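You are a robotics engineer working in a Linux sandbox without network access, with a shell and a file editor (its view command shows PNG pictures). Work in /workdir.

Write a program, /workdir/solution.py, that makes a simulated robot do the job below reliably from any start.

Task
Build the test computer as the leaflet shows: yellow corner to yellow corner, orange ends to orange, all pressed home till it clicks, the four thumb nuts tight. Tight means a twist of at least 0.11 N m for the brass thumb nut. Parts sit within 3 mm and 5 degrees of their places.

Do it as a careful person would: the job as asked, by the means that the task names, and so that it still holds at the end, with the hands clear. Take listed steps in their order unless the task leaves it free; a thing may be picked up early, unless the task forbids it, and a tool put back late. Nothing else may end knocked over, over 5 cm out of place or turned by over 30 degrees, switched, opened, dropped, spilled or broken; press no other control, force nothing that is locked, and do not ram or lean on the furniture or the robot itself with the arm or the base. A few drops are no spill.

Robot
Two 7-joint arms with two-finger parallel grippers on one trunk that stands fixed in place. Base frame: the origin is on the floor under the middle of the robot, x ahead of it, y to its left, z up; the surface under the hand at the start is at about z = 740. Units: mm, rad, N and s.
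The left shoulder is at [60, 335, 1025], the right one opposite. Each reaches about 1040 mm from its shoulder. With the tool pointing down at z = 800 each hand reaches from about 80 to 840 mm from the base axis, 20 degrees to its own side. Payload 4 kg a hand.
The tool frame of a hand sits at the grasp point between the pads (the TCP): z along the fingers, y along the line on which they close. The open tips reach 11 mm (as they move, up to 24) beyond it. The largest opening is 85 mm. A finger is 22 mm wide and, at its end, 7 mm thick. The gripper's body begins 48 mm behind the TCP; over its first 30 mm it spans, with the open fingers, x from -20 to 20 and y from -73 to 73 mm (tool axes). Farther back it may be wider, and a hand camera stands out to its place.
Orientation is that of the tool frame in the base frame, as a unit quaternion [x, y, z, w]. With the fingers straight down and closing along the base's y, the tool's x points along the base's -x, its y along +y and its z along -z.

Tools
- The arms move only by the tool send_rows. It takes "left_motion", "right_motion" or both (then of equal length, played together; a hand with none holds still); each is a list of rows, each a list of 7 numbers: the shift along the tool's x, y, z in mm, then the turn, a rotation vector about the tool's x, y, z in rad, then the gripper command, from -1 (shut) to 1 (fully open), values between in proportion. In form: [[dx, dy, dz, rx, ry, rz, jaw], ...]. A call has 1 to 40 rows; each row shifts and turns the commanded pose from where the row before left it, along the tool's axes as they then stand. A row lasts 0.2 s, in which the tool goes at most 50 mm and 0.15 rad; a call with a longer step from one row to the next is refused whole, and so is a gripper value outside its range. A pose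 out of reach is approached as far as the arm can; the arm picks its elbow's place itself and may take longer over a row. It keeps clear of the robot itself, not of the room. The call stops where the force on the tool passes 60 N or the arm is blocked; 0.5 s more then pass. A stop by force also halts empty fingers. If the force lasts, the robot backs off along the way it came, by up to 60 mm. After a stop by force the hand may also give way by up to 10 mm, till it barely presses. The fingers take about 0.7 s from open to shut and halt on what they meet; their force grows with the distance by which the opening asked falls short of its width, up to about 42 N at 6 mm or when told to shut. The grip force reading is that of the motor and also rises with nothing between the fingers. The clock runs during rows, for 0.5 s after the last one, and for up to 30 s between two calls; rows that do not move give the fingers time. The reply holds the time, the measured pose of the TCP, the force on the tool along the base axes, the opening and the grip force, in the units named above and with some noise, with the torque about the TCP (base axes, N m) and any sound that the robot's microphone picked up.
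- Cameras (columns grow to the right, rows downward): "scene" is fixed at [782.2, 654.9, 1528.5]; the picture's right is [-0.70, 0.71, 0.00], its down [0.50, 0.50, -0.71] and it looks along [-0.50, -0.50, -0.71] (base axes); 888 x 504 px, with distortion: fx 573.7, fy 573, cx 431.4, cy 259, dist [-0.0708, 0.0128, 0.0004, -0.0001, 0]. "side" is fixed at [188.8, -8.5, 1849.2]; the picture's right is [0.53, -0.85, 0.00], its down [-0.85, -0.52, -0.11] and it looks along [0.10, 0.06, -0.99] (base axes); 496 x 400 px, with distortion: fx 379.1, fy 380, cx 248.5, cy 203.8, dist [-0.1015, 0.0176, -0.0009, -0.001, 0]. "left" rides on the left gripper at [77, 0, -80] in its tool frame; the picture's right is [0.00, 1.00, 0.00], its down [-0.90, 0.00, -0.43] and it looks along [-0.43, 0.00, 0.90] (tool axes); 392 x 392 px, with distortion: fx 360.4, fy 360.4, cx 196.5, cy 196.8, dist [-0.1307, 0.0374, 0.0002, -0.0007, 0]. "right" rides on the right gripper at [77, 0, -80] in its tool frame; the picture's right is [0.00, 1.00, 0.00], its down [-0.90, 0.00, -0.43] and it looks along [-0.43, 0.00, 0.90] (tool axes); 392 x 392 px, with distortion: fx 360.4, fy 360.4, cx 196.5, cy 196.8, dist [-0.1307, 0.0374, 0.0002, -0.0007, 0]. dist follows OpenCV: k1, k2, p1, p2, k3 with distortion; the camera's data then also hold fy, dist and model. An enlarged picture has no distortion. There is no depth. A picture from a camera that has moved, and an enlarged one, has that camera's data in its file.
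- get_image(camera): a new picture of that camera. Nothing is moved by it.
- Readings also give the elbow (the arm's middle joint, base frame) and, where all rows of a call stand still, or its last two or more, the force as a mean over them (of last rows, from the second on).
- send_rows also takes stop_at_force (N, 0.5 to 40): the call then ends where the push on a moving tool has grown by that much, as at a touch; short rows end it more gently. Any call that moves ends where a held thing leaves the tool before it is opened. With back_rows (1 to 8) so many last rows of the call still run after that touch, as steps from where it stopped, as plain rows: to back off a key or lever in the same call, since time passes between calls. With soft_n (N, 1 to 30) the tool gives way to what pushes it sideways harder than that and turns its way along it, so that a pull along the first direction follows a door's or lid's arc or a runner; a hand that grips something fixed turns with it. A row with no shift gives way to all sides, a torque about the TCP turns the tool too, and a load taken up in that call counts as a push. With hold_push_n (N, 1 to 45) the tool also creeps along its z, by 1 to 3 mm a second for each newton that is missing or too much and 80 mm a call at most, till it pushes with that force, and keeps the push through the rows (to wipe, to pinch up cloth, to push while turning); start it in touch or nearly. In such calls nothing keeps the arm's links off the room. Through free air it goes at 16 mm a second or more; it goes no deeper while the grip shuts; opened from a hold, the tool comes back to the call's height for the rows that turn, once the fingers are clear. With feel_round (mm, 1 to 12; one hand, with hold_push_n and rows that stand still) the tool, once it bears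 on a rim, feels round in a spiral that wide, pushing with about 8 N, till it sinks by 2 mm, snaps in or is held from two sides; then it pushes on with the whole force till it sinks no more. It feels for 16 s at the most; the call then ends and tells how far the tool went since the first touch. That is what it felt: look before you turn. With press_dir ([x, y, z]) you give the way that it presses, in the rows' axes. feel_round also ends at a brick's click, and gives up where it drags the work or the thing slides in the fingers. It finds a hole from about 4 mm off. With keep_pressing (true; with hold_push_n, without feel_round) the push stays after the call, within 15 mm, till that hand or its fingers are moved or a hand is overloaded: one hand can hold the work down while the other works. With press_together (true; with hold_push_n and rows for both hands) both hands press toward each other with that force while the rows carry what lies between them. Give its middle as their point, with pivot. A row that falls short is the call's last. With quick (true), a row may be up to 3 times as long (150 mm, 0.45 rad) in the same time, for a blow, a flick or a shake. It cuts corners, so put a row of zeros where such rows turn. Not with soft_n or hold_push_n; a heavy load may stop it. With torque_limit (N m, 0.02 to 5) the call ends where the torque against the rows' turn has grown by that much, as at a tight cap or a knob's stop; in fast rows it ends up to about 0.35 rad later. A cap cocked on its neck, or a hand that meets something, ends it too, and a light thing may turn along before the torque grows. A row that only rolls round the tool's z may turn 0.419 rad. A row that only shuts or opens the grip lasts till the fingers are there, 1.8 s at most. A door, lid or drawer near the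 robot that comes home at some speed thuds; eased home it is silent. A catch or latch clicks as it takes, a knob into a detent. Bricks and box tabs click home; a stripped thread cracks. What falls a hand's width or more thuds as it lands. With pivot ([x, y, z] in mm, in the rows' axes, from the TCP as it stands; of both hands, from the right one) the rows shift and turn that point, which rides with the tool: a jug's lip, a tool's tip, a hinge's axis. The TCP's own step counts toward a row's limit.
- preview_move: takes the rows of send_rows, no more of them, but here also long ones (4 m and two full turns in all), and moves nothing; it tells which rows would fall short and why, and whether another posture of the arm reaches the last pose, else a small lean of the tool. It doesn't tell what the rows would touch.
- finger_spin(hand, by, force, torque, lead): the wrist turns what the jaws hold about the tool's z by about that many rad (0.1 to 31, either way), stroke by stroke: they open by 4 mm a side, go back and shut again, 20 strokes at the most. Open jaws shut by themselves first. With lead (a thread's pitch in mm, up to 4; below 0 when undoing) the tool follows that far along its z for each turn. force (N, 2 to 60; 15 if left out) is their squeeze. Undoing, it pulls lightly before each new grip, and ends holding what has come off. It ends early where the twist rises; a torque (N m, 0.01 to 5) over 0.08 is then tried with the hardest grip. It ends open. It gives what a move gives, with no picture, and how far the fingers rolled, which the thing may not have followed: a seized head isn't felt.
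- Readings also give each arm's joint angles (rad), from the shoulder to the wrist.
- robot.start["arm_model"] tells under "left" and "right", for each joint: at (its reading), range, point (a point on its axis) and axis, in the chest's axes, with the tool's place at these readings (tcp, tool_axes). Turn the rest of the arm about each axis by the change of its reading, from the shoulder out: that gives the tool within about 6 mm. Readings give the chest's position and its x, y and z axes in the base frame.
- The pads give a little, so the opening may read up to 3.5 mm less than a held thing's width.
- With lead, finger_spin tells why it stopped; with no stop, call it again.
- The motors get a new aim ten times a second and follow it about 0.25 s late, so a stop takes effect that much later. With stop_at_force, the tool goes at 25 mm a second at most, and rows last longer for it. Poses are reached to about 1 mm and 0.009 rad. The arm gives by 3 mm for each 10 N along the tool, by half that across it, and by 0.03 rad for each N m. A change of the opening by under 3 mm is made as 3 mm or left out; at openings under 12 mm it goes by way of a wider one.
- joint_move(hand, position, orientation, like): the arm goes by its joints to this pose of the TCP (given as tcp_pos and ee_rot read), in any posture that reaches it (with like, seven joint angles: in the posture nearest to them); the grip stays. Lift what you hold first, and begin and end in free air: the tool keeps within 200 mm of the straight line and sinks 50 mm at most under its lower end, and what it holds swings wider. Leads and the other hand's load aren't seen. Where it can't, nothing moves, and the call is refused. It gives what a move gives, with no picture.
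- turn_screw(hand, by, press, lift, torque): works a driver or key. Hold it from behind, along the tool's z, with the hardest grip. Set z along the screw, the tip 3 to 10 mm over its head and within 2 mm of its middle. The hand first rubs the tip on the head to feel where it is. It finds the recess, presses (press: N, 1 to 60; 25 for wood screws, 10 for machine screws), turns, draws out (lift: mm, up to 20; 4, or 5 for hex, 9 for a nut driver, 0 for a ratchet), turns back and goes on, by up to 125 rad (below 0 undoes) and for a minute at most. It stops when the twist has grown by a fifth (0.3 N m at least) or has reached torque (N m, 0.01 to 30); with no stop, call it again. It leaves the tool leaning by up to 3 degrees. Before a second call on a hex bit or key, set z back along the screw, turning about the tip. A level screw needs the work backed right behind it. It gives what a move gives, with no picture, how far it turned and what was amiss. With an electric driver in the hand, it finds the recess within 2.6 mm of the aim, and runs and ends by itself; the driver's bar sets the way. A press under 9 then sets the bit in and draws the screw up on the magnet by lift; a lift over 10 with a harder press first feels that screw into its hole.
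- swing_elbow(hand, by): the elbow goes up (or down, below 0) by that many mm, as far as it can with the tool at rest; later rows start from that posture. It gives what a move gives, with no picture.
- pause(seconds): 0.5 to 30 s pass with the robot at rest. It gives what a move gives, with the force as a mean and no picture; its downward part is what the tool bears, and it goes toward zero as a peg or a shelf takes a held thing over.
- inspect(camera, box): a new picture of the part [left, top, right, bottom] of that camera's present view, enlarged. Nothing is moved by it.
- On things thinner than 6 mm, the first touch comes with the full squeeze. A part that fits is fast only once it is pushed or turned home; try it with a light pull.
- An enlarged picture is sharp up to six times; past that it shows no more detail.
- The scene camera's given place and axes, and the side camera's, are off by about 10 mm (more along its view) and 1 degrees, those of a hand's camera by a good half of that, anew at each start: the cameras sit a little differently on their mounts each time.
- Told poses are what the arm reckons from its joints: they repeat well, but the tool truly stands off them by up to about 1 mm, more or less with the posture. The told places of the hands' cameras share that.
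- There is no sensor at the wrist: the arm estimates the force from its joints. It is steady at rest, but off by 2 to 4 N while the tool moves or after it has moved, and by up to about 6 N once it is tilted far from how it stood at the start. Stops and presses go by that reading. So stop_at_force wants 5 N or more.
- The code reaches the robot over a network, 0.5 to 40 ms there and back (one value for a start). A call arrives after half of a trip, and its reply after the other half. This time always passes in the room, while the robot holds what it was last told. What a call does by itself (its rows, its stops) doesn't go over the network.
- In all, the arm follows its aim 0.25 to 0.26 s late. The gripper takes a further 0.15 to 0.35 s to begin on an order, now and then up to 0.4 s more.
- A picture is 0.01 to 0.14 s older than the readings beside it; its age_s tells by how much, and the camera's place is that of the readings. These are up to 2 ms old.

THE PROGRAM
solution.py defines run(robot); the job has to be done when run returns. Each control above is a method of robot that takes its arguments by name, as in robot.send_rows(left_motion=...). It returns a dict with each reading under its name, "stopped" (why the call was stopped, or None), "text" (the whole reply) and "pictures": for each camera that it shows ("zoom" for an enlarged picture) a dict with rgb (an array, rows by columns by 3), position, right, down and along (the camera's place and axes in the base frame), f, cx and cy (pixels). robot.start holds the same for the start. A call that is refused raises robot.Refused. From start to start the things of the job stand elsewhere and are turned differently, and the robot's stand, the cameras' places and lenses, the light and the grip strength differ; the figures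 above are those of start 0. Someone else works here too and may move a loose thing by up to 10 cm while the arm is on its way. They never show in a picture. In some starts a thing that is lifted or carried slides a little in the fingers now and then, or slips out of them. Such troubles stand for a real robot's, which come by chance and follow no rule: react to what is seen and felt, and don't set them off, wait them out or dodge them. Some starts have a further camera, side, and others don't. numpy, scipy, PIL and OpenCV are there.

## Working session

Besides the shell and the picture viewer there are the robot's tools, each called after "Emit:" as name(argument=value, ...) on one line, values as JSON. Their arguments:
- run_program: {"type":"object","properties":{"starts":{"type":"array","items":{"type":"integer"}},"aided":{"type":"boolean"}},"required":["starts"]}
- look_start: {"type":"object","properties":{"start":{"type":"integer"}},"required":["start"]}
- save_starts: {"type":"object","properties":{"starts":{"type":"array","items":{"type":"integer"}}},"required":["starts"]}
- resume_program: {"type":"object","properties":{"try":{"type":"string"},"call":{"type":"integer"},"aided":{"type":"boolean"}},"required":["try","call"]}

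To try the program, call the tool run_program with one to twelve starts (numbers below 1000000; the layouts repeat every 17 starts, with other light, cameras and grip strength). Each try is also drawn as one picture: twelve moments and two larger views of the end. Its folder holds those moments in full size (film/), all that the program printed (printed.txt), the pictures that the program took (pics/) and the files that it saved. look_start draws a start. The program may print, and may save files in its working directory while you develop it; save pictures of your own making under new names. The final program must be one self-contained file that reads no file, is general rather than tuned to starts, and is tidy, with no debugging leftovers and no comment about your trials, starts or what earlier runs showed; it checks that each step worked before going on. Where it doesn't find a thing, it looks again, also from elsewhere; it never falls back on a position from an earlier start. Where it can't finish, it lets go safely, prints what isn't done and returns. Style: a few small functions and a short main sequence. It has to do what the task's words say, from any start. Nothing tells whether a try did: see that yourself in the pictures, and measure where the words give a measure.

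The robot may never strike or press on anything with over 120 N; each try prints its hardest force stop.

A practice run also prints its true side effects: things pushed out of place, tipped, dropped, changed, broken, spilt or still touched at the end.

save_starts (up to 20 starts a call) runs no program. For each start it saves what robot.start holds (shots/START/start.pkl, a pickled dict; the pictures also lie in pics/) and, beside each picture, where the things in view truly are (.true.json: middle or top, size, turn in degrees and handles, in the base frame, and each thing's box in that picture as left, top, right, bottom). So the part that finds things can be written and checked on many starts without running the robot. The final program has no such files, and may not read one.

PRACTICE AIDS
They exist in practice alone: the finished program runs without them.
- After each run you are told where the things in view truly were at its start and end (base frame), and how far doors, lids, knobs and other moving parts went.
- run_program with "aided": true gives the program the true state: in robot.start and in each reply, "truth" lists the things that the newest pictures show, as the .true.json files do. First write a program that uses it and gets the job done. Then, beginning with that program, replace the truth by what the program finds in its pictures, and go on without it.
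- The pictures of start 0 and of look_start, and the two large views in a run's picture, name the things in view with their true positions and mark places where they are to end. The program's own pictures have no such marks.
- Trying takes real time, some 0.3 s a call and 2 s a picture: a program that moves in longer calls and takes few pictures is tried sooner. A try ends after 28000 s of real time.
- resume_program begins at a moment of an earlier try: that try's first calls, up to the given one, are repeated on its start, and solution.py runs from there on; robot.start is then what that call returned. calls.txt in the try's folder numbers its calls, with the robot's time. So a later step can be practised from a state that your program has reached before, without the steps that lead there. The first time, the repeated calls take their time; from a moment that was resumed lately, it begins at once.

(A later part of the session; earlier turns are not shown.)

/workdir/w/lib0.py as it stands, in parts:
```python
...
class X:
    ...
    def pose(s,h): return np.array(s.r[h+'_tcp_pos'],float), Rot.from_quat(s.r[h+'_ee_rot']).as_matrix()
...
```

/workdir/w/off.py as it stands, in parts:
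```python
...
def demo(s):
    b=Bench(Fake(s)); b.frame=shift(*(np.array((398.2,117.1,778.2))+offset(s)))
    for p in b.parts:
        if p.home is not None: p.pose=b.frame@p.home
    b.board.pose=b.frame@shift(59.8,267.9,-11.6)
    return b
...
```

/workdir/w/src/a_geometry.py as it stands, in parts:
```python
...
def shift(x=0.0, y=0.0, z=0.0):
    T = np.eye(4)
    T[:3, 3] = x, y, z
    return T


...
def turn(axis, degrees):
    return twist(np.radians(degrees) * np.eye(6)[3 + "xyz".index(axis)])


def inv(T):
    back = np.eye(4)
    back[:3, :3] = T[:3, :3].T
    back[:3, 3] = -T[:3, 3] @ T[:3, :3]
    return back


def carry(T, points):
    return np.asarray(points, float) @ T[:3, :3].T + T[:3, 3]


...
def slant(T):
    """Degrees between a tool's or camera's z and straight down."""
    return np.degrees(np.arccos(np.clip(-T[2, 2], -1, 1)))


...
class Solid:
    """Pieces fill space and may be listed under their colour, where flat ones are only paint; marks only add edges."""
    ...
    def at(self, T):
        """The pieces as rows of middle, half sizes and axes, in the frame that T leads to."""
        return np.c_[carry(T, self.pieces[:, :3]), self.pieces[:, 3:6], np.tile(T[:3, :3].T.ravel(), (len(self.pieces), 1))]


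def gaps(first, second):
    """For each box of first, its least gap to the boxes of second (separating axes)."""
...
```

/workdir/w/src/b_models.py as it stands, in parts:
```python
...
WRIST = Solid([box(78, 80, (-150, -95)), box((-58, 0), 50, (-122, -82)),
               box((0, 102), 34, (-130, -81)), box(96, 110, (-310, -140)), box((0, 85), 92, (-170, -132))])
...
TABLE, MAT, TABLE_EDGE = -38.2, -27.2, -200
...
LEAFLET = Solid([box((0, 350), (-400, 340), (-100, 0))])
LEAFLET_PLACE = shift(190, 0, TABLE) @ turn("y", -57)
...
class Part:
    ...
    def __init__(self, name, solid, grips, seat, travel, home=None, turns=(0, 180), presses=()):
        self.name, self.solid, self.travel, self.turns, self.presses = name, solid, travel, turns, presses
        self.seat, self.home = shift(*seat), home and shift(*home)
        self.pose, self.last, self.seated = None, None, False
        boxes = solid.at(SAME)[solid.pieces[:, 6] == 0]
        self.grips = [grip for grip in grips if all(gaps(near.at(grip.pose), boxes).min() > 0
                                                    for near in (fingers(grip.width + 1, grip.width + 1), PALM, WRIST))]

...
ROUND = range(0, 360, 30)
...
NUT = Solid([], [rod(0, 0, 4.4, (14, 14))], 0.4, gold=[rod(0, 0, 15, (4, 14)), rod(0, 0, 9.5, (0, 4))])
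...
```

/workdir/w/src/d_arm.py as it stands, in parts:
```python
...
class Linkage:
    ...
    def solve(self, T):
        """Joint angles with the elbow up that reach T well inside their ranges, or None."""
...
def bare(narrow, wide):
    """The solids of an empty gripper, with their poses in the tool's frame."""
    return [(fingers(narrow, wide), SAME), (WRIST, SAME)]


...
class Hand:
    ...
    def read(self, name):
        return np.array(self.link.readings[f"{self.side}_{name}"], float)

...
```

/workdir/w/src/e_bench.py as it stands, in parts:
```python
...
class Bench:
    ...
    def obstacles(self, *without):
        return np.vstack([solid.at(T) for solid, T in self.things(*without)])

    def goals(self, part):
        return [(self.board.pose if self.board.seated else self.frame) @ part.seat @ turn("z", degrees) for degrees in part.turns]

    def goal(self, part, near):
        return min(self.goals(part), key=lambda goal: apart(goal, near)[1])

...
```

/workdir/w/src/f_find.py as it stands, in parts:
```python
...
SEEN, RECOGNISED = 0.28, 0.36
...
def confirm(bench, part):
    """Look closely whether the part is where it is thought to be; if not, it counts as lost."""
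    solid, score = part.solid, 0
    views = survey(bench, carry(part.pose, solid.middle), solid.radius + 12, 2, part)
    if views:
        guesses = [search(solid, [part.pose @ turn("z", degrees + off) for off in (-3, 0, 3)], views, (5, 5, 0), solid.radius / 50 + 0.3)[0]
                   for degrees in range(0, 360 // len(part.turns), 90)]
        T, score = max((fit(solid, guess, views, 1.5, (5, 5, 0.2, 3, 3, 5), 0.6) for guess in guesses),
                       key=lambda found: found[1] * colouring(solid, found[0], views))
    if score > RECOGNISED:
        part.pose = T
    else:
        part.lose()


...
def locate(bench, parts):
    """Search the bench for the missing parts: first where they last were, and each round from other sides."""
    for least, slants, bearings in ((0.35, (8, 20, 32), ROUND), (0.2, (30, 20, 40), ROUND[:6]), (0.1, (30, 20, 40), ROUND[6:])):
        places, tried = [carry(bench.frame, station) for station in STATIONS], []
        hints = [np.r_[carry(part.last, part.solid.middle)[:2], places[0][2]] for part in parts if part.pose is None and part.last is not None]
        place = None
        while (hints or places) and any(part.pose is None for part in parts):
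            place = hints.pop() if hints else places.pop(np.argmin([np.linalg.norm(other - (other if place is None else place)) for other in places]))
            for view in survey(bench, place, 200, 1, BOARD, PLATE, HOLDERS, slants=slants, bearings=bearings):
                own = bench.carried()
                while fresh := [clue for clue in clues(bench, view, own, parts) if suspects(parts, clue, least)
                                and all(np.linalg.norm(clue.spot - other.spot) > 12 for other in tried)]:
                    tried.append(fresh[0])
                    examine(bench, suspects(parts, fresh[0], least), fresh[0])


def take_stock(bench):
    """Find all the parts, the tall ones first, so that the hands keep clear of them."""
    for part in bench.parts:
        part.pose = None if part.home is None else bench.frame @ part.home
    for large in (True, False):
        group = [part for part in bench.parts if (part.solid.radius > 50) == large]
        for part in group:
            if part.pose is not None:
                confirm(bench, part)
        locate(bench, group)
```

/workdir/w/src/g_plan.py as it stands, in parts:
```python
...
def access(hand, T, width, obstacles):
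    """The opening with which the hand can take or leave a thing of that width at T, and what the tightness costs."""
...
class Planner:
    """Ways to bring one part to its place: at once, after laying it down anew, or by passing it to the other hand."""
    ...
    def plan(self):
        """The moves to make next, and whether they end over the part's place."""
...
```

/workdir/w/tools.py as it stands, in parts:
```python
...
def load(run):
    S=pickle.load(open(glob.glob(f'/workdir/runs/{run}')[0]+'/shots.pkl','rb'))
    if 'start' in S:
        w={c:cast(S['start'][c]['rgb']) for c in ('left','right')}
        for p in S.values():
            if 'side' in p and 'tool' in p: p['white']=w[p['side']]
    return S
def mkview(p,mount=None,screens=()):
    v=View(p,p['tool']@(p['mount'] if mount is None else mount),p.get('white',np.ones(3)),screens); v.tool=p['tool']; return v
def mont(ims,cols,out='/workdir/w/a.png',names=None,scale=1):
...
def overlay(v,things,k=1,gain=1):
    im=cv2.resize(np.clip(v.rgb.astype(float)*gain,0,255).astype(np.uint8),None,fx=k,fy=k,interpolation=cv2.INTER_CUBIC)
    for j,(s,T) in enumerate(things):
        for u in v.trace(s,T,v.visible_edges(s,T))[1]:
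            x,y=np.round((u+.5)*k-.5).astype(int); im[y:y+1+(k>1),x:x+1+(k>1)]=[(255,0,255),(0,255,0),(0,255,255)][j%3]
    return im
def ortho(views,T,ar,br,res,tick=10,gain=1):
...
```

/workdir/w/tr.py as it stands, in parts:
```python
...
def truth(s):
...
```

```bash
cd /workdir; python3 - <<'EOF'
p='/workdir/w/src/f_find.py'
s=open(p).read()
s=s.replace("((0.35, (8, 20, 32), ROUND), (0.2, (30, 20, 40), ROUND[:6]), (0.1,","((0.25, (8, 20, 32), ROUND), (0.15, (30, 20, 40), ROUND[:6]), (0.1,")
s=s.replace("""        if score > RECOGNISED:
            part.pose = T


def locate""","""        if score > (SEEN if part.large else RECOGNISED):
            part.pose = T


def locate""")
s=s.replace("if (part.solid.radius > 50) == large]","if part.large == large]")
open(p,'w').write(s)
p='/workdir/w/src/b_models.py'
s=open(p).read()
s=s.replace("self.pose, self.last, self.seated = None, None, False","self.pose, self.last, self.seated, self.large = None, None, False, solid.radius > 50")
open(p,'w').write(s)
EOF
cat > w/t18.py <<'EOF'
# offline planner test on recognised poses
exec(open('/workdir/w/off.py').read())
sys.path.insert(0,'/workdir/w')
from tr import truth
rec={}
for f in sorted(glob.glob('/workdir/w/rec_*.pkl'))+glob.glob('/workdir/w/new_*.pkl'): rec.update(pickle.load(open(f,'rb')))
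def sm(m): return '%s c%.0f w%.0f o%.0f/%.0f g%.0f'%(m.hand.side[0],m.cost,m.grip.width,m.opening,m.release,slant(m.goal@m.grip.pose))
for s in eval(sys.argv[1]):
    b=demo(s); nuts=[T for (a,n),T in rec.items() if a==s and n.startswith('nut')]
    tn=[t for t in truth(s) if t['name'].startswith('brass')]
    for k,t in zip((1,2,3,16),tn):
        c=[T for T in nuts if np.linalg.norm(carry(T,NUT.middle)-t['centre'])<5]
        b.parts[k].pose=c[0] if c else shift(*t['centre'])@turn('x',t['tilt'])@shift(*-NUT.middle)
    for k,n in ((6,'sink'),(7,'wireless'),(9,'beeper'),(13,'cooler'),(14,'fan'),(15,'card')):
        if (s,n) in rec and s!=3 or k<10: b.parts[k].pose=rec.get((s,n),b.parts[k].pose)
    print('==',s)
    for k,p in enumerate(b.parts):
        t0=time.time(); out=''
        try:
            for _ in range(3):
                moves,ready=Planner(b,p).plan()
                out+='[tilt %.0f sl%.0f %s]'%(np.degrees(np.arccos(np.clip(p.pose[2,2],-1,1))),slant(p.pose@moves[0].grip.pose),' > '.join(map(sm,moves)))
                p.pose=moves[-1].goal
                if ready: break
        except Trouble as e: out+=' TROUBLE %s'%e
        print('  %2d %-9s %.0fs'%(k,p.name[:9],time.time()-t0),out,flush=True)
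        p.pose=b.goals(p)[0]; p.seated=True
EOF
(python3 w/t18.py '(0,2,4)' > /tmp/o1.txt 2>&1 &  python3 w/t18.py '(9,12,16)' > /tmp/o2.txt 2>&1; wait); cat /tmp/o1.txt /tmp/o2.txt
```

```text
== 0
   0 mainboard 0s [tilt 0 sl0 l c2 w23 o37/37 g0]
   1 thumb nut 1s [tilt 0 sl15 l c4 w16 o30/30 g15]
   2 thumb nut 0s [tilt 0 sl0 r c3 w16 o30/30 g0]
   3 thumb nut 1s [tilt 0 sl15 r c4 w16 o30/30 g15]
   4 processor 0s [tilt 0 sl0 l c4 w32 o46/46 g0]
   5 socket fr 0s  TROUBLE no way was found to get hold of the socket frame
   6 chipset h 1s  TROUBLE no way was found to get hold of the chipset heat sink
   7 wireless  1s  TROUBLE no way was found to get hold of the wireless module
   8 security  1s [tilt 0 sl0 l c3 w6 o20/20 g0]
   9 beeper mo 2s  TROUBLE no way was found to get hold of the beeper module
  10 boot stic 1s [tilt 0 sl0 l c2 w8 o22/22 g0]
  11 memory mo 1s [tilt 0 sl0 l c3 w6 o20/20 g0]
  12 memory mo 0s [tilt 0 sl0 r c6 w6 o20/15 g0]
  13 tower coo 1s [tilt 0 sl0 r c2 w40 o54/54 g0]
  14 cooler fa 1s  TROUBLE no way was found to get hold of the cooler fan
  15 video car 1s [tilt 0 sl15 r c5 w17 o31/31 g15]
  16 thumb nut 0s [tilt 0 sl0 l c3 w16 o30/30 g0]
== 2
   0 mainboard 0s [tilt 0 sl0 l c2 w23 o37/37 g0]
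   1 thumb nut 0s [tilt 0 sl0 r c3 w16 o30/30 g0]
   2 thumb nut 0s [tilt 0 sl0 r c3 w16 o30/30 g0]
   3 thumb nut 1s [tilt 0 sl15 r c4 w16 o30/30 g15]
   4 processor 0s [tilt 0 sl0 l c4 w32 o46/46 g0]
   5 socket fr 0s  TROUBLE no way was found to get hold of the socket frame
   6 chipset h 0s [tilt 15 sl15 r c6 w36 o42/45 g0]
   7 wireless  6s  TROUBLE no way was found to get hold of the wireless module
   8 security  1s [tilt 0 sl0 l c3 w6 o20/20 g0]
   9 beeper mo 2s  TROUBLE no way was found to get hold of the beeper module
  10 boot stic 1s [tilt 0 sl15 l c3 w8 o22/22 g15]
  11 memory mo 0s [tilt 0 sl0 r c5 w6 o15/20 g0]
  12 memory mo 0s [tilt 0 sl0 r c6 w6 o20/15 g0]
  13 tower coo 1s [tilt 90 sl0 r c25 w84 o85/85 g41 > l c2 w40 o54/54 g0]
  14 cooler fa 1s [tilt 0 sl0 r c6 w80 o85/85 g0]
  15 video car 1s [tilt 0 sl15 r c6 w17 o31/31 g15]
  16 thumb nut 0s [tilt 0 sl0 r c3 w16 o30/30 g0]
== 4
   0 mainboard 0s [tilt 0 sl0 l c2 w23 o37/37 g0]
   1 thumb nut 3s  TROUBLE no way was found to get hold of the thumb nut
   2 thumb nut 0s [tilt 0 sl0 r c3 w16 o30/30 g0]
   3 thumb nut 0s [tilt 1 sl1 r c3 w16 o30/30 g0]
   4 processor 0s [tilt 0 sl0 l c4 w32 o46/46 g0]
   5 socket fr 0s  TROUBLE no way was found to get hold of the socket frame
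   6 chipset h 4s [tilt 21 sl9 r c7 w36 o50/50 g9][tilt 21 sl21 r c4 w36 o50/45 g0]
   7 wireless  0s  TROUBLE no way was found to get hold of the wireless module
   8 security  1s [tilt 0 sl0 l c3 w6 o20/20 g0]
   9 beeper mo 2s  TROUBLE no way was found to get hold of the beeper module
  10 boot stic 1s [tilt 0 sl15 l c3 w8 o22/22 g15]
  11 memory mo 0s [tilt 0 sl0 r c5 w6 o15/20 g0]
  12 memory mo 0s [tilt 0 sl0 r c6 w6 o20/15 g0]
  13 tower coo 1s [tilt 0 sl0 r c2 w40 o54/54 g0]
  14 cooler fa 1s [tilt 0 sl0 r c6 w80 o85/85 g0]
  15 video car 0s  TROUBLE no way was found to get hold of the video card
  16 thumb nut 0s [tilt 0 sl0 r c3 w16 o30/30 g0]
== 9
   0 mainboard 0s [tilt 0 sl0 r c2 w23 o37/37 g0]
   1 thumb nut 5s  TROUBLE no way was found to get hold of the thumb nut
   2 thumb nut 0s [tilt 0 sl0 r c3 w16 o30/30 g0]
   3 thumb nut 0s [tilt 0 sl0 r c3 w16 o30/30 g0]
   4 processor 0s [tilt 0 sl0 r c4 w32 o46/46 g0]
   5 socket fr 0s  TROUBLE no way was found to get hold of the socket frame
   6 chipset h 6s [tilt 24 sl7 r c8 w26 o40/40 g7][tilt 24 sl24 r c5 w36 o50/45 g0]
   7 wireless  1s  TROUBLE no way was found to get hold of the wireless module
   8 security  1s [tilt 0 sl0 r c3 w6 o20/20 g0]
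   9 beeper mo 2s  TROUBLE no way was found to get hold of the beeper module
  10 boot stic 1s [tilt 0 sl0 r c2 w8 o22/22 g0]
  11 memory mo 0s [tilt 0 sl0 r c5 w6 o15/20 g0]
  12 memory mo 0s [tilt 0 sl0 r c6 w6 o20/15 g0]
  13 tower coo 1s [tilt 0 sl0 r c2 w40 o54/54 g0]
  14 cooler fa 1s [tilt 0 sl0 r c6 w80 o85/85 g0]
  15 video car 1s  TROUBLE no way was found to get hold of the video card
  16 thumb nut 0s [tilt 0 sl0 r c3 w16 o30/30 g0]
== 12
   0 mainboard 0s [tilt 0 sl0 r c2 w23 o37/37 g0]
   1 thumb nut 0s [tilt 0 sl0 r c3 w16 o30/30 g0]
   2 thumb nut 0s [tilt 0 sl0 r c3 w16 o30/30 g0]
   3 thumb nut 0s [tilt 0 sl0 r c3 w16 o30/30 g0]
   4 processor 0s [tilt 0 sl0 r c4 w32 o46/46 g0]
   5 socket fr 0s  TROUBLE no way was found to get hold of the socket frame
   6 chipset h 0s  TROUBLE no way was found to get hold of the chipset heat sink
   7 wireless  1s  TROUBLE no way was found to get hold of the wireless module
   8 security  1s [tilt 0 sl0 r c3 w6 o20/20 g0]
   9 beeper mo 1s  TROUBLE no way was found to get hold of the beeper module
  10 boot stic 0s [tilt 0 sl0 r c2 w8 o22/22 g0]
  11 memory mo 0s [tilt 0 sl0 r c5 w6 o15/20 g0]
  12 memory mo 0s [tilt 0 sl0 r c6 w6 o20/15 g0]
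  13 tower coo 1s [tilt 0 sl0 r c2 w40 o54/54 g0]
  14 cooler fa 0s [tilt 0 sl0 r c6 w80 o85/85 g0]
  15 video car 0s  TROUBLE no way was found to get hold of the video card
  16 thumb nut 0s [tilt 0 sl0 r c6 w16 o25/30 g0]
== 16
   0 mainboard 0s [tilt 0 sl0 l c2 w23 o37/37 g0]
   1 thumb nut 37s [tilt 90 sl15 r c20 w16 o30/30 g15][tilt 90 sl60 r c13 w16 o30/30 g30]
   2 thumb nut 0s [tilt 1 sl1 l c3 w16 o30/30 g0]
   3 thumb nut 0s [tilt 0 sl0 r c3 w16 o30/30 g0]
   4 processor 0s [tilt 0 sl0 l c4 w32 o46/46 g0]
   5 socket fr 0s  TROUBLE no way was found to get hold of the socket frame
   6 chipset h 1s  TROUBLE no way was found to get hold of the chipset heat sink
   7 wireless  1s  TROUBLE no way was found to get hold of the wireless module
   8 security  1s [tilt 0 sl0 l c3 w6 o20/20 g0]
   9 beeper mo 2s  TROUBLE no way was found to get hold of the beeper module
  10 boot stic 1s [tilt 0 sl0 r c2 w8 o22/22 g0]
  11 memory mo 0s [tilt 0 sl0 r c5 w6 o15/20 g0]
  12 memory mo 0s [tilt 0 sl0 r c6 w6 o20/15 g0]
  13 tower coo 1s [tilt 0 sl0 r c2 w40 o54/54 g0]
  14 cooler fa 1s [tilt 0 sl0 r c6 w80 o85/85 g0]
  15 video car 1s [tilt 0 sl15 r c6 w17 o31/31 g15]
  16 thumb nut 0s [tilt 0 sl0 r c3 w16 o30/30 g0]
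```

```bash
cd /workdir; python3 - <<'EOF'
s=open('/workdir/w/t18.py').read()
a=s.index("for s in eval")
pre=s[:a]; body=s[a:]
setup='''def setup(s):
    b=demo(s); nuts=[T for (a,n),T in rec.items() if a==s and n.startswith('nut')]
    tn=[t for t in truth(s) if t['name'].startswith('brass')]
    for k,t in zip((1,2,3,16),tn):
        c=[T for T in nuts if np.linalg.norm(carry(T,NUT.middle)-t['centre'])<5]
        b.parts[k].pose=c[0] if c else shift(*t['centre'])@turn('x',t['tilt'])@shift(*-NUT.middle)
    for k,n in ((6,'sink'),(7,'wireless'),(9,'beeper'),(13,'cooler'),(14,'fan'),(15,'card')):
        if (s,n) in rec and s!=3 or k<10: b.parts[k].pose=rec.get((s,n),b.parts[k].pose)
    return b
def sname(solid): return next((k for k, v in globals().items() if v is solid and k.isupper()), '?')
def why(b,part,pose,grips=None,top=8,limit=81):
    things=b.things(part); out=[]
    for i,g in enumerate(part.grips):
        T=pose@g.pose
        if slant(T)>limit: continue
        worst=min(((gaps(s.at(T),o.at(P))-6*(s is WRIST)).min(),sname(o),sname(s),int(gaps(o.at(P),s.at(T)).argmin()),int(gaps(s.at(T),o.at(P)).argmin())) for s,_ in bare(g.width,g.width) for o,P in things)
        ik=''.join(h.side[0] for h in b.hands if h.arm.solve(T) is not None)
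        acc=''.join(h.side[0] for h in b.hands if access(h,T,g.width,b.obstacles(part)))
        out.append((-worst[0]+50*(not ik),'   grip %d w%.0f slant %.0f gap %.1f %s ik %s ok %s'%(i,g.width,slant(T),worst[0],worst[1:],ik,acc)))
    for _,l in sorted(out)[:top]: print(l)
    print('   (%d grips, %d upright enough)'%(len(part.grips),len(out)))
'''
open('/workdir/w/pl.py','w').write(pre+setup)
a=body.index("    print('==',s)")
open('/workdir/w/t18.py','w').write("exec(open('/workdir/w/pl.py').read())\nfor s in eval(sys.argv[1]):\n    b=setup(s)\n"+body[a:].replace("        t0=time.time(); out=''\n","        if len(sys.argv)>2 and k not in eval(sys.argv[2]):\n            p.pose=b.goals(p)[0]; p.seated=True; continue\n        t0=time.time(); out=''\n"))
open('/workdir/w/t19.py','w').write('''exec(open('/workdir/w/pl.py').read())
for s,k in eval(sys.argv[1]):
    b=setup(s)
    for p in b.parts[:k]: p.pose=b.goals(p)[0]; p.seated=True
    p=b.parts[k]; print('==',s,p.name,carry(inv(b.frame)@p.pose,p.solid.middle),'low %.1f'%carry(inv(b.frame)@p.pose,p.solid.corners)[:,2].min(),'z axis',p.pose[:3,2]); n=int(os.environ.get('N',4)); why(b,p,p.pose,top=n,limit=66); print('  goal'); why(b,p,b.goals(p)[0],top=n)
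''')
EOF
python3 w/t19.py '[(0,5),(0,6),(0,7),(0,9),(0,14),(4,1),(9,1),(9,15)]'
```

```text
== 0 socket frame [ -62.2 -289.1  -13.8] low -17.2 z axis [0. 0. 1.]
   grip 0 w57 slant 0 gap 4.5 ('HOLDERS', '?', 1, 3) ik lr ok lr
   grip 2 w57 slant 0 gap 4.5 ('HOLDERS', '?', 1, 2) ik lr ok lr
   grip 4 w57 slant 0 gap 4.5 ('HOLDERS', '?', 1, 3) ik lr ok lr
   grip 5 w57 slant 0 gap 4.5 ('HOLDERS', '?', 1, 2) ik lr ok lr
   (8 grips, 8 upright enough)
  goal
   grip 0 w57 slant 0 gap -0.6 ('BOARD', '?', 12, 9) ik lr ok 
   grip 1 w57 slant 0 gap -0.6 ('BOARD', '?', 12, 2) ik lr ok 
   grip 2 w57 slant 0 gap -0.6 ('BOARD', '?', 12, 9) ik lr ok 
   grip 3 w57 slant 0 gap -0.6 ('BOARD', '?', 12, 2) ik lr ok 
   (8 grips, 8 upright enough)
== 0 chipset heat sink [-109.74 -418.63  -20.54] low -32.2 z axis [ 0.   -0.25  0.97]
   grip 68 w36 slant 10 gap 0.2 ('FLOORING', '?', 1, 3) ik l ok 
   grip 69 w36 slant 10 gap 0.2 ('FLOORING', '?', 1, 10) ik l ok 
   grip 67 w36 slant 21 gap -1.2 ('FLOORING', '?', 1, 10) ik l ok 
   grip 66 w36 slant 21 gap -1.2 ('FLOORING', '?', 1, 3) ik l ok 
   (96 grips, 36 upright enough)
  goal
   grip 70 w36 slant 0 gap 3.0 ('BOARD', '?', 13, 3) ik lr ok lr
   grip 71 w36 slant 0 gap 3.0 ('BOARD', '?', 13, 3) ik lr ok lr
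   grip 72 w36 slant 15 gap 1.6 ('BOARD', '?', 13, 3) ik r ok r
   grip 73 w36 slant 15 gap 1.6 ('BOARD', '?', 13, 3) ik lr ok lr
   (96 grips, 44 upright enough)
== 0 wireless module [-149.11  -96.82  -23.55] low -27.8 z axis [-0.85  0.53 -0.01]
   grip 22 w30 slant 45 gap 0.3 ('FLOORING', '?', 1, 2) ik r ok 
   grip 26 w30 slant 38 gap 0.1 ('FLOORING', '?', 1, 3) ik r ok 
   grip 27 w30 slant 38 gap 0.1 ('FLOORING', '?', 1, 10) ik r ok 
   grip 18 w30 slant 52 gap 0.0 ('FLOORING', '?', 1, 2) ik r ok 
   (68 grips, 14 upright enough)
  goal
   grip 38 w8 slant 30 gap 10.5 ('BOARD', '?', 5, 3) ik lr ok lr
   grip 39 w8 slant 30 gap 10.5 ('BOARD', '?', 5, 3) ik lr ok lr
   grip 42 w8 slant 38 gap 9.2 ('BOARD', '?', 5, 3) ik lr ok l
   grip 43 w8 slant 38 gap 9.2 ('BOARD', '?', 5, 3) ik lr ok l
   (68 grips, 60 upright enough)
== 0 beeper module [ -61.22 -416.55  -22.24] low -29.2 z axis [-0.85  0.53 -0.  ]
   grip 524 w12 slant 38 gap -0.2 ('FLOORING', '?', 1, 10) ik l ok 
   grip 525 w12 slant 38 gap -0.2 ('FLOORING', '?', 1, 3) ik l ok 
   grip 528 w12 slant 30 gap -0.4 ('FLOORING', '?', 1, 10) ik l ok 
   grip 529 w12 slant 30 gap -0.4 ('FLOORING', '?', 1, 3) ik l ok 
   (540 grips, 150 upright enough)
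  goal
   grip 272 w12 slant 0 gap 8.9 ('BOARD', '?', 8, 3) ik r ok r
   grip 273 w12 slant 0 gap 8.9 ('BOARD', '?', 8, 3) ik lr ok lr
   grip 2 w12 slant 0 gap 8.5 ('BOARD', '?', 16, 3) ik lr ok lr
   grip 3 w12 slant 0 gap 8.5 ('BOARD', '?', 15, 10) ik lr ok lr
   (540 grips, 468 upright enough)
== 0 cooler fan [ 197.03 -309.26    1.  ] low -39.9 z axis [0. 0. 1.]
   grip 0 w80 slant 15 gap 6.6 ('CARD', '?', 1, 6) ik lr ok lr
   grip 1 w80 slant 15 gap 6.6 ('CARD', '?', 1, 13) ik lr ok lr
   grip 32 w25 slant 0 gap 5.5 ('LEAFLET', '?', 0, 6) ik r ok r
   grip 33 w25 slant 0 gap 5.5 ('LEAFLET', '?', 0, 13) ik r ok r
   (48 grips, 44 upright enough)
  goal
   grip 16 w80 slant 45 gap 4.3 ('COOLER', '?', 0, 2) ik l ok l
   grip 17 w80 slant 45 gap 4.3 ('COOLER', '?', 0, 9) ik l ok l
   grip 20 w80 slant 52 gap 4.0 ('COOLER', '?', 0, 3) ik l ok l
   grip 12 w80 slant 38 gap 4.0 ('COOLER', '?', 0, 2) ik l ok l
   (48 grips, 48 upright enough)
== 4 thumb nut [-169.59  303.66  -31.  ] low -38.1 z axis [-0.01  0.01  1.  ]
   grip 474 w16 slant 1 gap -2.6 ('FLOORING', '?', 1, 9) ik r ok 
   grip 475 w16 slant 1 gap -2.6 ('FLOORING', '?', 1, 2) ik r ok 
   grip 380 w16 slant 1 gap -2.8 ('FLOORING', '?', 1, 2) ik r ok 
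   grip 381 w16 slant 1 gap -2.8 ('FLOORING', '?', 1, 9) ik r ok 
   (564 grips, 420 upright enough)
  goal
   grip 192 w16 slant 0 gap 5.0 ('BOARD', '?', 27, 3) ik lr ok lr
   grip 193 w16 slant 0 gap 5.0 ('BOARD', '?', 27, 3) ik lr ok lr
   grip 98 w16 slant 0 gap 5.0 ('BOARD', '?', 27, 3) ik r ok r
   grip 99 w16 slant 0 gap 5.0 ('BOARD', '?', 27, 3) ik lr ok lr
   (564 grips, 492 upright enough)
== 9 thumb nut [-172.57  278.15  -32.73] low -39.9 z axis [0.02 0.02 1.  ]
   grip 376 w16 slant 29 gap -0.1 ('FLOORING', '?', 0, 10) ik lr ok 
   grip 377 w16 slant 29 gap -0.1 ('FLOORING', '?', 0, 3) ik l ok 
   grip 444 w16 slant 29 gap -0.2 ('FLOORING', '?', 0, 10) ik lr ok 
   grip 445 w16 slant 29 gap -0.2 ('FLOORING', '?', 0, 3) ik l ok 
   (564 grips, 420 upright enough)
  goal
   grip 192 w16 slant 0 gap 5.0 ('BOARD', '?', 27, 3) ik r ok r
   grip 193 w16 slant 0 gap 5.0 ('BOARD', '?', 27, 3) ik r ok r
   grip 98 w16 slant 0 gap 5.0 ('BOARD', '?', 27, 3) ik r ok r
   grip 99 w16 slant 0 gap 5.0 ('BOARD', '?', 27, 3) ik r ok r
   (564 grips, 492 upright enough)
== 9 video card [ 155.9  -298.55   11.4 ] low -27.2 z axis [0. 0. 1.]
   grip 24 w17 slant 0 gap 30.5 ('HOLDERS', '?', 11, 3) ik r ok r
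   grip 25 w17 slant 0 gap 30.5 ('HOLDERS', '?', 11, 3) ik r ok r
   grip 4 w17 slant 0 gap 30.5 ('HOLDERS', '?', 11, 3) ik r ok r
   grip 5 w17 slant 0 gap 30.5 ('HOLDERS', '?', 11, 3) ik r ok r
   (72 grips, 30 upright enough)
  goal
   grip 18 w17 slant 30 gap 14.4 ('WIRELESS', '?', 1, 5) ik r ok r
   grip 19 w17 slant 30 gap 14.4 ('WIRELESS', '?', 1, 12) ik r ok r
   grip 16 w17 slant 15 gap 11.9 ('COOLER', '?', 0, 7) ik r ok r
   grip 17 w17 slant 15 gap 11.9 ('COOLER', '?', 0, 14) ik r ok r
   (72 grips, 30 upright enough)
```

```bash
cd /workdir; grep -n -i -B1 -A8 "frame" runs/021_start13*/log.txt | cut -c1-220 | head -60; grep -n "socket frame" -A2 w/src_v1/b_models.py w/src_v2/b_models.py runs/021_start13*/solution.py | cut -c1-260; grep -n "def fingers" -A10 runs/021_start13*/solution.py
```

```text
4-[201 289] push 36 True [ 0.65  0.12 -0.98] 38.8 [-0.3  1.1  3.7] (['stops so far: 1, the hardest at 61 N'], {'stops so far': '1, the hardest at 61 N'})
5:[203 290]   refit run FRAME moved [ 0.04 -0.24 -1.21] [ 0.21 -0.29  0.6 ] score 0.7 at [377.31  12.25 778.79]
6-[203 290] ==== boot stick left 8 15.0 22 22 0
7-[207 297]   refit take BOOT_STICK moved [ 0.31  0.15 -0.  ] [-0.63 -0.33  0.18] score 0.56 at [ 270.44 -355.1   755.  ]
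8-[214 306] width 8.0 [ 0.1  0.7 -0.9]
9-[215 306]   refit check_hold BOOT_STICK moved [ 0.11 -0.19  0.  ] [-0.32  0.2   0.04] score 0.56 at [ 269.61 -355.    803.52]
10-[228 329]   refit check_hold BOOT_STICK moved [ 0.78 -0.02  0.  ] [ 0.01 -0.25  0.02] score 0.55 at [315.12  36.17 806.29]
11-[229 329]   refit aim BOARD moved [-0.14 -0.19  0.  ] [ 0.01 -0.    0.06] score 0.74 at [399.11  17.26 778.3 ]
12-[233 333] CHECKPOINT over stick call 233
13-[234 335] push 6 True [-0.06 -0.41  7.79] [-0.8  0.1  0.8] ['stops so far: 1, the hardest at 61 N']
w/src_v1/b_models.py:121:        Part("socket frame", FRAME, [g for y in (-18, 18) for g in grips((0, y, 4), 0, 57, 2.5, (0,))] + grips((0, 0, 4), 90, 57, 1.5, (0,)),
w/src_v1/b_models.py-122-             (-22, -5, 1.7), 5, (-62.2, -289.1, -17.2), (0, 90, 180, 270)),
w/src_v1/b_models.py-123-        Part("chipset heat sink", HEAT_SINK, grips((0, 0, 12), 0, 26, 5, (0, 15, 30, 45)) + grips((0, 0, 12), 90, 36, 5, (0, 15, 30, 45)),
--
w/src_v2/b_models.py:124:        Part("socket frame", FRAME, [g for y in (-18, 18) for g in grips((0, y, 4), 0, 57, 2.5, (0,))] + grips((0, 0, 4), 90, 57, 1.5, (0,)),
w/src_v2/b_models.py-125-             (-22, -5, 1.7), 5, (-62.2, -289.1, -17.2), (0, 90, 180, 270)),
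w/src_v2/b_models.py-126-        Part("chipset heat sink", HEAT_SINK, grips((0, 0, 12), 0, 26, 5, (0, 15, 30, 45)) + grips((0, 0, 12), 90, 36, 5, (0, 15, 30, 45)),
--
runs/021_start13/solution.py:269:        Part("socket frame", FRAME, [g for y in (-18, 18) for g in grips((0, y, 4), 0, 57, 2.5, (0,))] + grips((0, 0, 4), 90, 57, 1.5, (0,)),
runs/021_start13/solution.py-270-             (-22, -5, 1.7), 5, (-62.2, -289.1, -17.2), (0, 90, 180, 270)),
runs/021_start13/solution.py-271-        Part("chipset heat sink", HEAT_SINK, grips((0, 0, 12), 0, 26, 5, (0, 15, 30, 45)) + grips((0, 0, 12), 90, 36, 5, (0, 15, 30, 45)),
158:def fingers(narrow, wide):
159-    """The room that the fingers take between two openings."""
160-    near, far, pieces = tip_reach(wide), tip_reach(narrow), [box(40, 138, (-100, -58)), box(30, 60, (-70, -46))]
161-    for s in (-1, 1):
162-        inner, outer = s * narrow / 2, s * wide / 2
163-        pieces += [box(22, (inner, outer + s * 6.5), (near - 38, far - 3)), box(16, (inner, outer + s * 6.5), (far - 3, far)),
164-                   box(15, (inner, outer + s * 11), (near - 38, far - 6.5)), box(15, (inner, outer + s * 13.2), (near - 38, far - 9.5)),
165-                   *(box(width, (inner, s * (wide / 2 + 32 + max(37 - wide / 2, 0) * share)), (-70, far - back))
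166-                     for width, back, share in ((30, 38, 0.15), (38, 54, 0.45), (38, 68, 0.75)))]
167-    return Solid(pieces)
168-
```

```bash
cd /workdir; N=14 python3 w/t19.py '[(0,14),(9,15),(4,15)]'
```

```text
== 0 cooler fan [ 197.03 -309.26    1.  ] low -39.9 z axis [0. 0. 1.]
   grip 0 w80 slant 15 gap 6.6 ('CARD', '?', 1, 6) ik lr ok lr
   grip 1 w80 slant 15 gap 6.6 ('CARD', '?', 1, 13) ik lr ok lr
   grip 32 w25 slant 0 gap 5.5 ('LEAFLET', '?', 0, 6) ik r ok r
   grip 33 w25 slant 0 gap 5.5 ('LEAFLET', '?', 0, 13) ik r ok r
   grip 38 w25 slant 0 gap 4.6 ('LEAFLET', '?', 0, 6) ik r ok r
   grip 39 w25 slant 0 gap 4.6 ('LEAFLET', '?', 0, 13) ik r ok r
   grip 44 w25 slant 0 gap 3.6 ('LEAFLET', '?', 0, 6) ik r ok r
   grip 45 w25 slant 0 gap 3.6 ('LEAFLET', '?', 0, 13) ik r ok r
   grip 8 w80 slant 30 gap -3.3 ('CARD', '?', 1, 6) ik l ok 
   grip 9 w80 slant 30 gap -3.3 ('CARD', '?', 1, 13) ik l ok 
   grip 36 w25 slant 45 gap -5.3 ('LEAFLET', '?', 0, 8) ik r ok 
   grip 37 w25 slant 45 gap -5.3 ('LEAFLET', '?', 0, 15) ik r ok 
   grip 42 w25 slant 45 gap -6.3 ('LEAFLET', '?', 0, 8) ik r ok 
   grip 43 w25 slant 45 gap -6.3 ('LEAFLET', '?', 0, 15) ik r ok 
   (48 grips, 44 upright enough)
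  goal
   grip 16 w80 slant 45 gap 4.3 ('COOLER', '?', 0, 2) ik l ok l
   grip 17 w80 slant 45 gap 4.3 ('COOLER', '?', 0, 9) ik l ok l
   grip 20 w80 slant 52 gap 4.0 ('COOLER', '?', 0, 3) ik l ok l
   grip 12 w80 slant 38 gap 4.0 ('COOLER', '?', 0, 2) ik l ok l
   grip 13 w80 slant 38 gap 4.0 ('COOLER', '?', 0, 9) ik l ok l
   grip 8 w80 slant 30 gap 3.9 ('COOLER', '?', 0, 2) ik l ok l
   grip 9 w80 slant 30 gap 3.9 ('COOLER', '?', 0, 2) ik l ok l
   grip 24 w80 slant 60 gap 3.9 ('COOLER', '?', 0, 3) ik l ok l
   grip 28 w80 slant 75 gap 3.9 ('COOLER', '?', 0, 3) ik l ok l
   grip 2 w80 slant 0 gap 2.2 ('COOLER', '?', 0, 2) ik lr ok lr
   grip 3 w80 slant 0 gap 2.2 ('COOLER', '?', 0, 2) ik lr ok lr
   grip 0 w80 slant 15 gap 0.2 ('COOLER', '?', 0, 2) ik lr ok 
   grip 1 w80 slant 15 gap 0.2 ('COOLER', '?', 0, 9) ik lr ok 
   grip 4 w80 slant 15 gap -0.4 ('COOLER', '?', 0, 2) ik lr ok 
   (48 grips, 48 upright enough)
== 9 video card [ 155.9  -298.55   11.4 ] low -27.2 z axis [0. 0. 1.]
   grip 24 w17 slant 0 gap 30.5 ('HOLDERS', '?', 11, 3) ik r ok r
   grip 25 w17 slant 0 gap 30.5 ('HOLDERS', '?', 11, 3) ik r ok r
   grip 4 w17 slant 0 gap 30.5 ('HOLDERS', '?', 11, 3) ik r ok r
   grip 5 w17 slant 0 gap 30.5 ('HOLDERS', '?', 11, 3) ik r ok r
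   grip 14 w17 slant 0 gap 29.0 ('HOLDERS', '?', 9, 2) ik r ok r
   grip 15 w17 slant 0 gap 29.0 ('HOLDERS', '?', 9, 9) ik r ok r
   grip 12 w17 slant 15 gap 28.8 ('HOLDERS', '?', 11, 3) ik r ok r
   grip 13 w17 slant 15 gap 28.8 ('HOLDERS', '?', 11, 3) ik r ok r
   grip 16 w17 slant 15 gap 28.8 ('HOLDERS', '?', 11, 3) ik r ok 
   grip 17 w17 slant 15 gap 28.8 ('HOLDERS', '?', 11, 3) ik r ok 
   grip 2 w17 slant 15 gap 28.8 ('HOLDERS', '?', 11, 3) ik r ok r
   grip 22 w17 slant 15 gap 28.8 ('HOLDERS', '?', 11, 3) ik r ok r
   grip 23 w17 slant 15 gap 28.8 ('HOLDERS', '?', 11, 3) ik r ok r
   grip 26 w17 slant 15 gap 28.8 ('HOLDERS', '?', 11, 3) ik r ok r
   (72 grips, 30 upright enough)
  goal
   grip 18 w17 slant 30 gap 14.4 ('WIRELESS', '?', 1, 5) ik r ok r
   grip 19 w17 slant 30 gap 14.4 ('WIRELESS', '?', 1, 12) ik r ok r
   grip 16 w17 slant 15 gap 11.9 ('COOLER', '?', 0, 7) ik r ok r
   grip 17 w17 slant 15 gap 11.9 ('COOLER', '?', 0, 14) ik r ok r
   grip 8 w17 slant 30 gap 5.9 ('COOLER', '?', 0, 8) ik r ok r
   grip 9 w17 slant 30 gap 5.9 ('COOLER', '?', 0, 15) ik r ok r
   grip 15 w17 slant 0 gap 0.4 ('COOLER', '?', 0, 15) ik r ok 
   grip 14 w17 slant 0 gap 0.4 ('COOLER', '?', 0, 8) ik r ok 
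   grip 6 w17 slant 15 gap 0.2 ('COOLER', '?', 0, 8) ik r ok 
   grip 7 w17 slant 15 gap 0.2 ('COOLER', '?', 0, 15) ik r ok 
   grip 20 w17 slant 30 gap -0.1 ('FAN', '?', 0, 8) ik lr ok 
   grip 21 w17 slant 30 gap -0.1 ('FAN', '?', 0, 15) ik lr ok 
   grip 24 w17 slant 0 gap -0.3 ('COOLER', '?', 0, 8) ik r ok 
   grip 25 w17 slant 0 gap -0.3 ('COOLER', '?', 0, 15) ik r ok 
   (72 grips, 30 upright enough)
== 4 video card [ 197.71 -330.7   -18.66] low -34.2 z axis [-0.89  0.46  0.09]
   grip 54 w50 slant 13 gap -14.6 ('LEAFLET', '?', 0, 6) ik r ok 
   grip 55 w50 slant 13 gap -14.6 ('LEAFLET', '?', 0, 13) ik r ok 
   grip 56 w50 slant 6 gap -19.4 ('LEAFLET', '?', 0, 6) ik r ok 
   grip 57 w50 slant 6 gap -19.4 ('LEAFLET', '?', 0, 13) ik r ok 
   grip 60 w50 slant 13 gap -24.7 ('LEAFLET', '?', 0, 6) ik r ok 
   grip 61 w50 slant 13 gap -24.7 ('LEAFLET', '?', 0, 13) ik r ok 
   grip 58 w50 slant 18 gap -24.8 ('LEAFLET', '?', 0, 6) ik r ok 
   grip 59 w50 slant 18 gap -24.8 ('LEAFLET', '?', 0, 13) ik r ok 
   grip 62 w50 slant 6 gap -29.5 ('LEAFLET', '?', 0, 6) ik r ok 
   grip 63 w50 slant 6 gap -29.5 ('LEAFLET', '?', 0, 13) ik r ok 
   grip 64 w50 slant 18 gap -34.9 ('LEAFLET', '?', 0, 6) ik r ok 
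   grip 65 w50 slant 18 gap -34.9 ('LEAFLET', '?', 0, 13) ik r ok 
   grip 36 w66 slant 13 gap -41.0 ('LEAFLET', '?', 0, 6) ik r ok 
   grip 37 w66 slant 13 gap -41.0 ('LEAFLET', '?', 0, 13) ik r ok 
   (72 grips, 30 upright enough)
  goal
   grip 18 w17 slant 30 gap 14.4 ('WIRELESS', '?', 1, 5) ik lr ok r
   grip 19 w17 slant 30 gap 14.4 ('WIRELESS', '?', 1, 12) ik lr ok r
   grip 16 w17 slant 15 gap 11.9 ('COOLER', '?', 0, 7) ik lr ok lr
   grip 17 w17 slant 15 gap 11.9 ('COOLER', '?', 0, 14) ik lr ok lr
   grip 9 w17 slant 30 gap 5.9 ('COOLER', '?', 0, 15) ik lr ok r
   grip 8 w17 slant 30 gap 5.9 ('COOLER', '?', 0, 8) ik lr ok lr
   grip 15 w17 slant 0 gap 0.4 ('COOLER', '?', 0, 15) ik lr ok 
   grip 14 w17 slant 0 gap 0.4 ('COOLER', '?', 0, 8) ik lr ok 
   grip 6 w17 slant 15 gap 0.2 ('COOLER', '?', 0, 8) ik lr ok 
   grip 7 w17 slant 15 gap 0.2 ('COOLER', '?', 0, 15) ik lr ok 
   grip 20 w17 slant 30 gap -0.1 ('FAN', '?', 0, 8) ik lr ok 
   grip 21 w17 slant 30 gap -0.1 ('FAN', '?', 0, 15) ik lr ok 
   grip 24 w17 slant 0 gap -0.3 ('COOLER', '?', 0, 8) ik lr ok 
   grip 25 w17 slant 0 gap -0.3 ('COOLER', '?', 0, 15) ik lr ok 
   (72 grips, 30 upright enough)
```

```bash
cd /workdir; cat > /tmp/dbg5.py <<'EOF'
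exec(open('/workdir/w/pl.py').read())
ims=[];nm=[]
for s,pat in ((4,'card_|station_130_-330'),(1,'card_|station_130_-330'),(0,'fan_|station_130_-330')):
    S=load(f'022_start{s}'); b=setup(s)
    for k in S:
        if re.match(pat,k):
            ims.append(overlay(mkview(S[k]),[(Solid(LEAFLET.pieces,spacing=3),b.frame@LEAFLET_PLACE)],1,1.2)); nm.append(f'{s} {k}')
mont(ims,4,names=nm)
for s in (0,1,4): print([(t['name'],t['centre'],t.get('size'),t['tilt']) for t in truth(s) if t['name'][:4] in ('leaf','smal','towe') or 'leaf' in t['name']], sorted({t['name'] for t in truth(s)}) if s==0 else '')
EOF
python3 /tmp/dbg5.py
```

```text
[('tower cooler', [453.0, -95.0, 808.0], [69.0, 92.0, 110.0], 0)] ['beeper module', 'boot stick', 'brass thumb nut', 'chipset heat sink', 'cooler fan', 'green mainboard', 'processor', 'security module', 'socket frame', 'tower cooler', 'white memory module', 'wireless module']
[('tower cooler', [517.0, -197.0, 792.0], [69.0, 92.0, 110.0], 36)] 
[('small video card', [596.0, -364.0, 759.0], [169.0, 20.0, 77.0], 83), ('tower cooler', [453.0, -245.0, 808.0], [69.0, 92.0, 110.0], 0)] 
```

View /workdir/w/a.png

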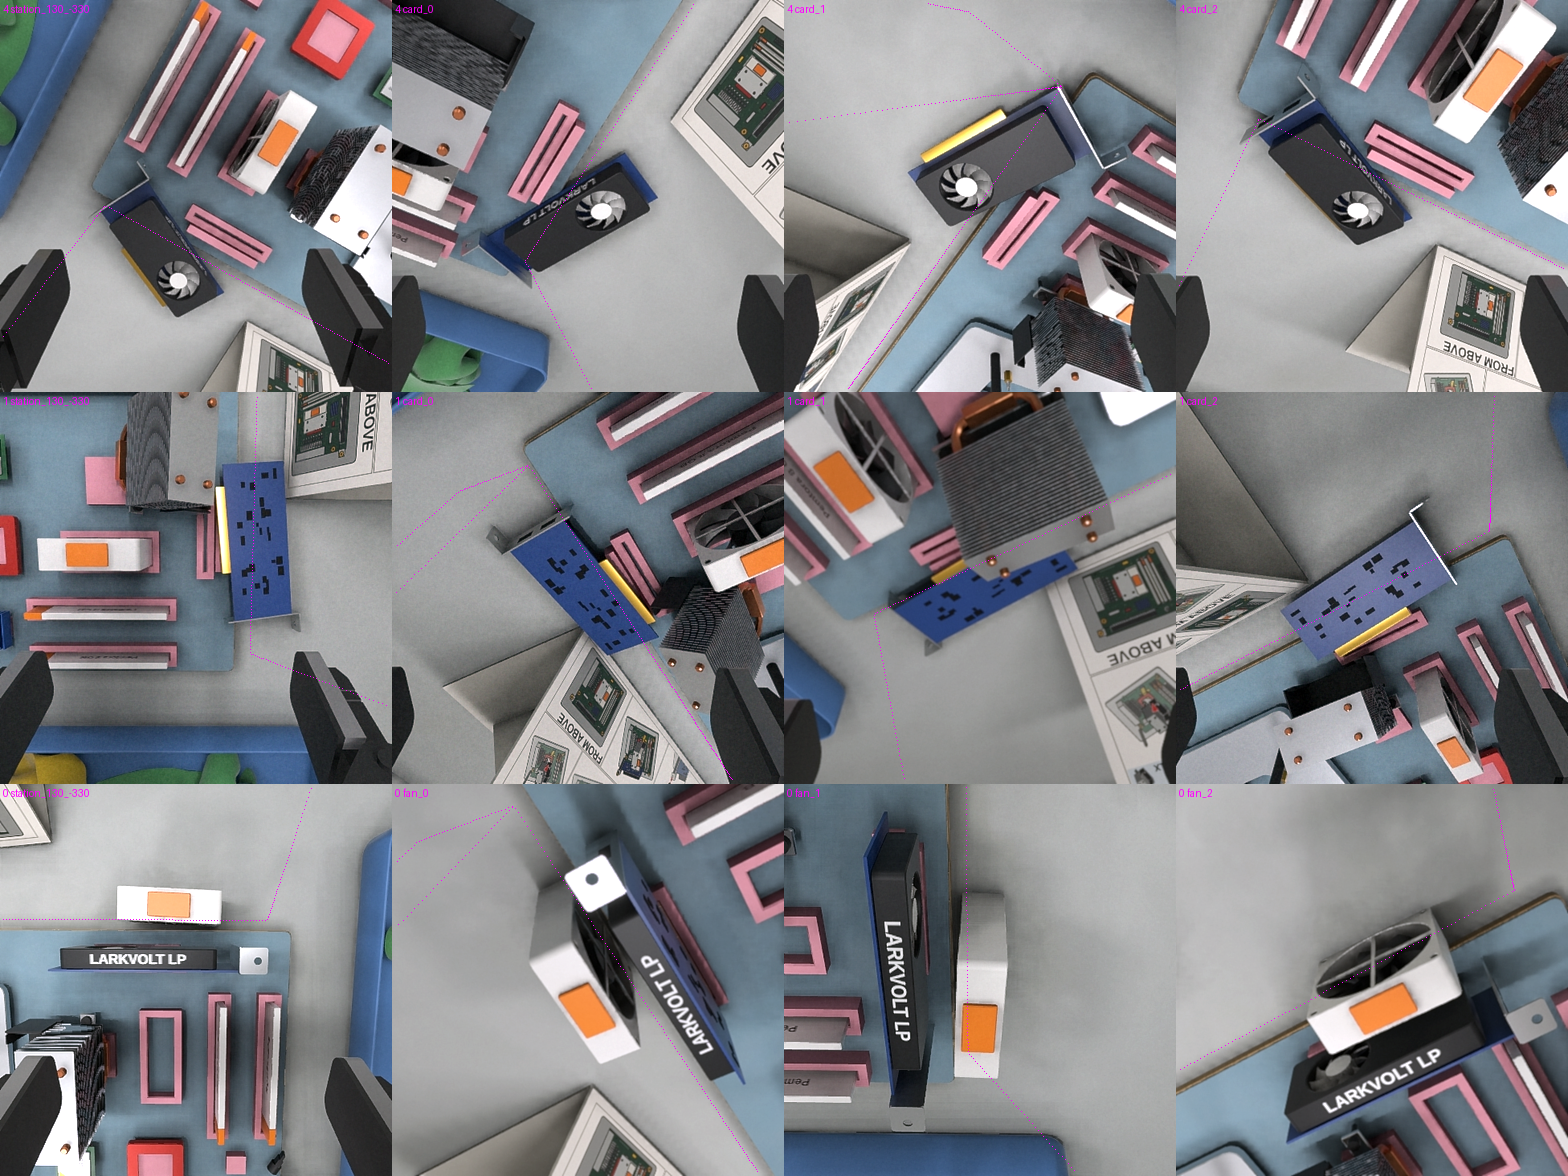

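View /workdir/shots/4/pics/000_scene.png

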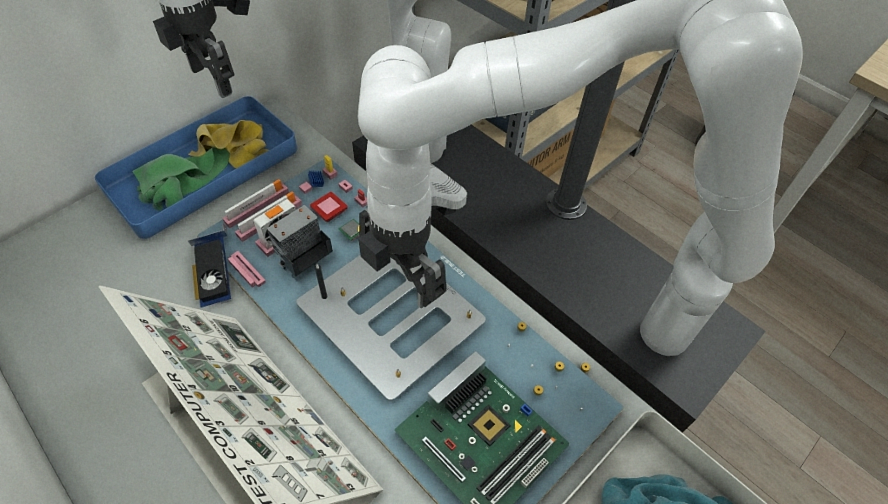

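```bash
cd /workdir; cat > /tmp/dbg6.py <<'EOF'
exec(open('/workdir/w/pl.py').read())
ims=[];nm=[]
for s in (0,3,4,5,8,12,15,16):
    S=load(f'022_start{s}'); b=demo(s)
    vs=[mkview(S[k]) for k in S if re.match('station_130|plate|card',k)]
    ims.append(ortho(vs,b.frame@shift(z=TABLE),(150,340),(-420,460),1.0,50,1.2)); nm.append(str(s))
mont(ims,8,names=nm)
EOF
python3 /tmp/dbg6.py
```

```text
(no output)
```

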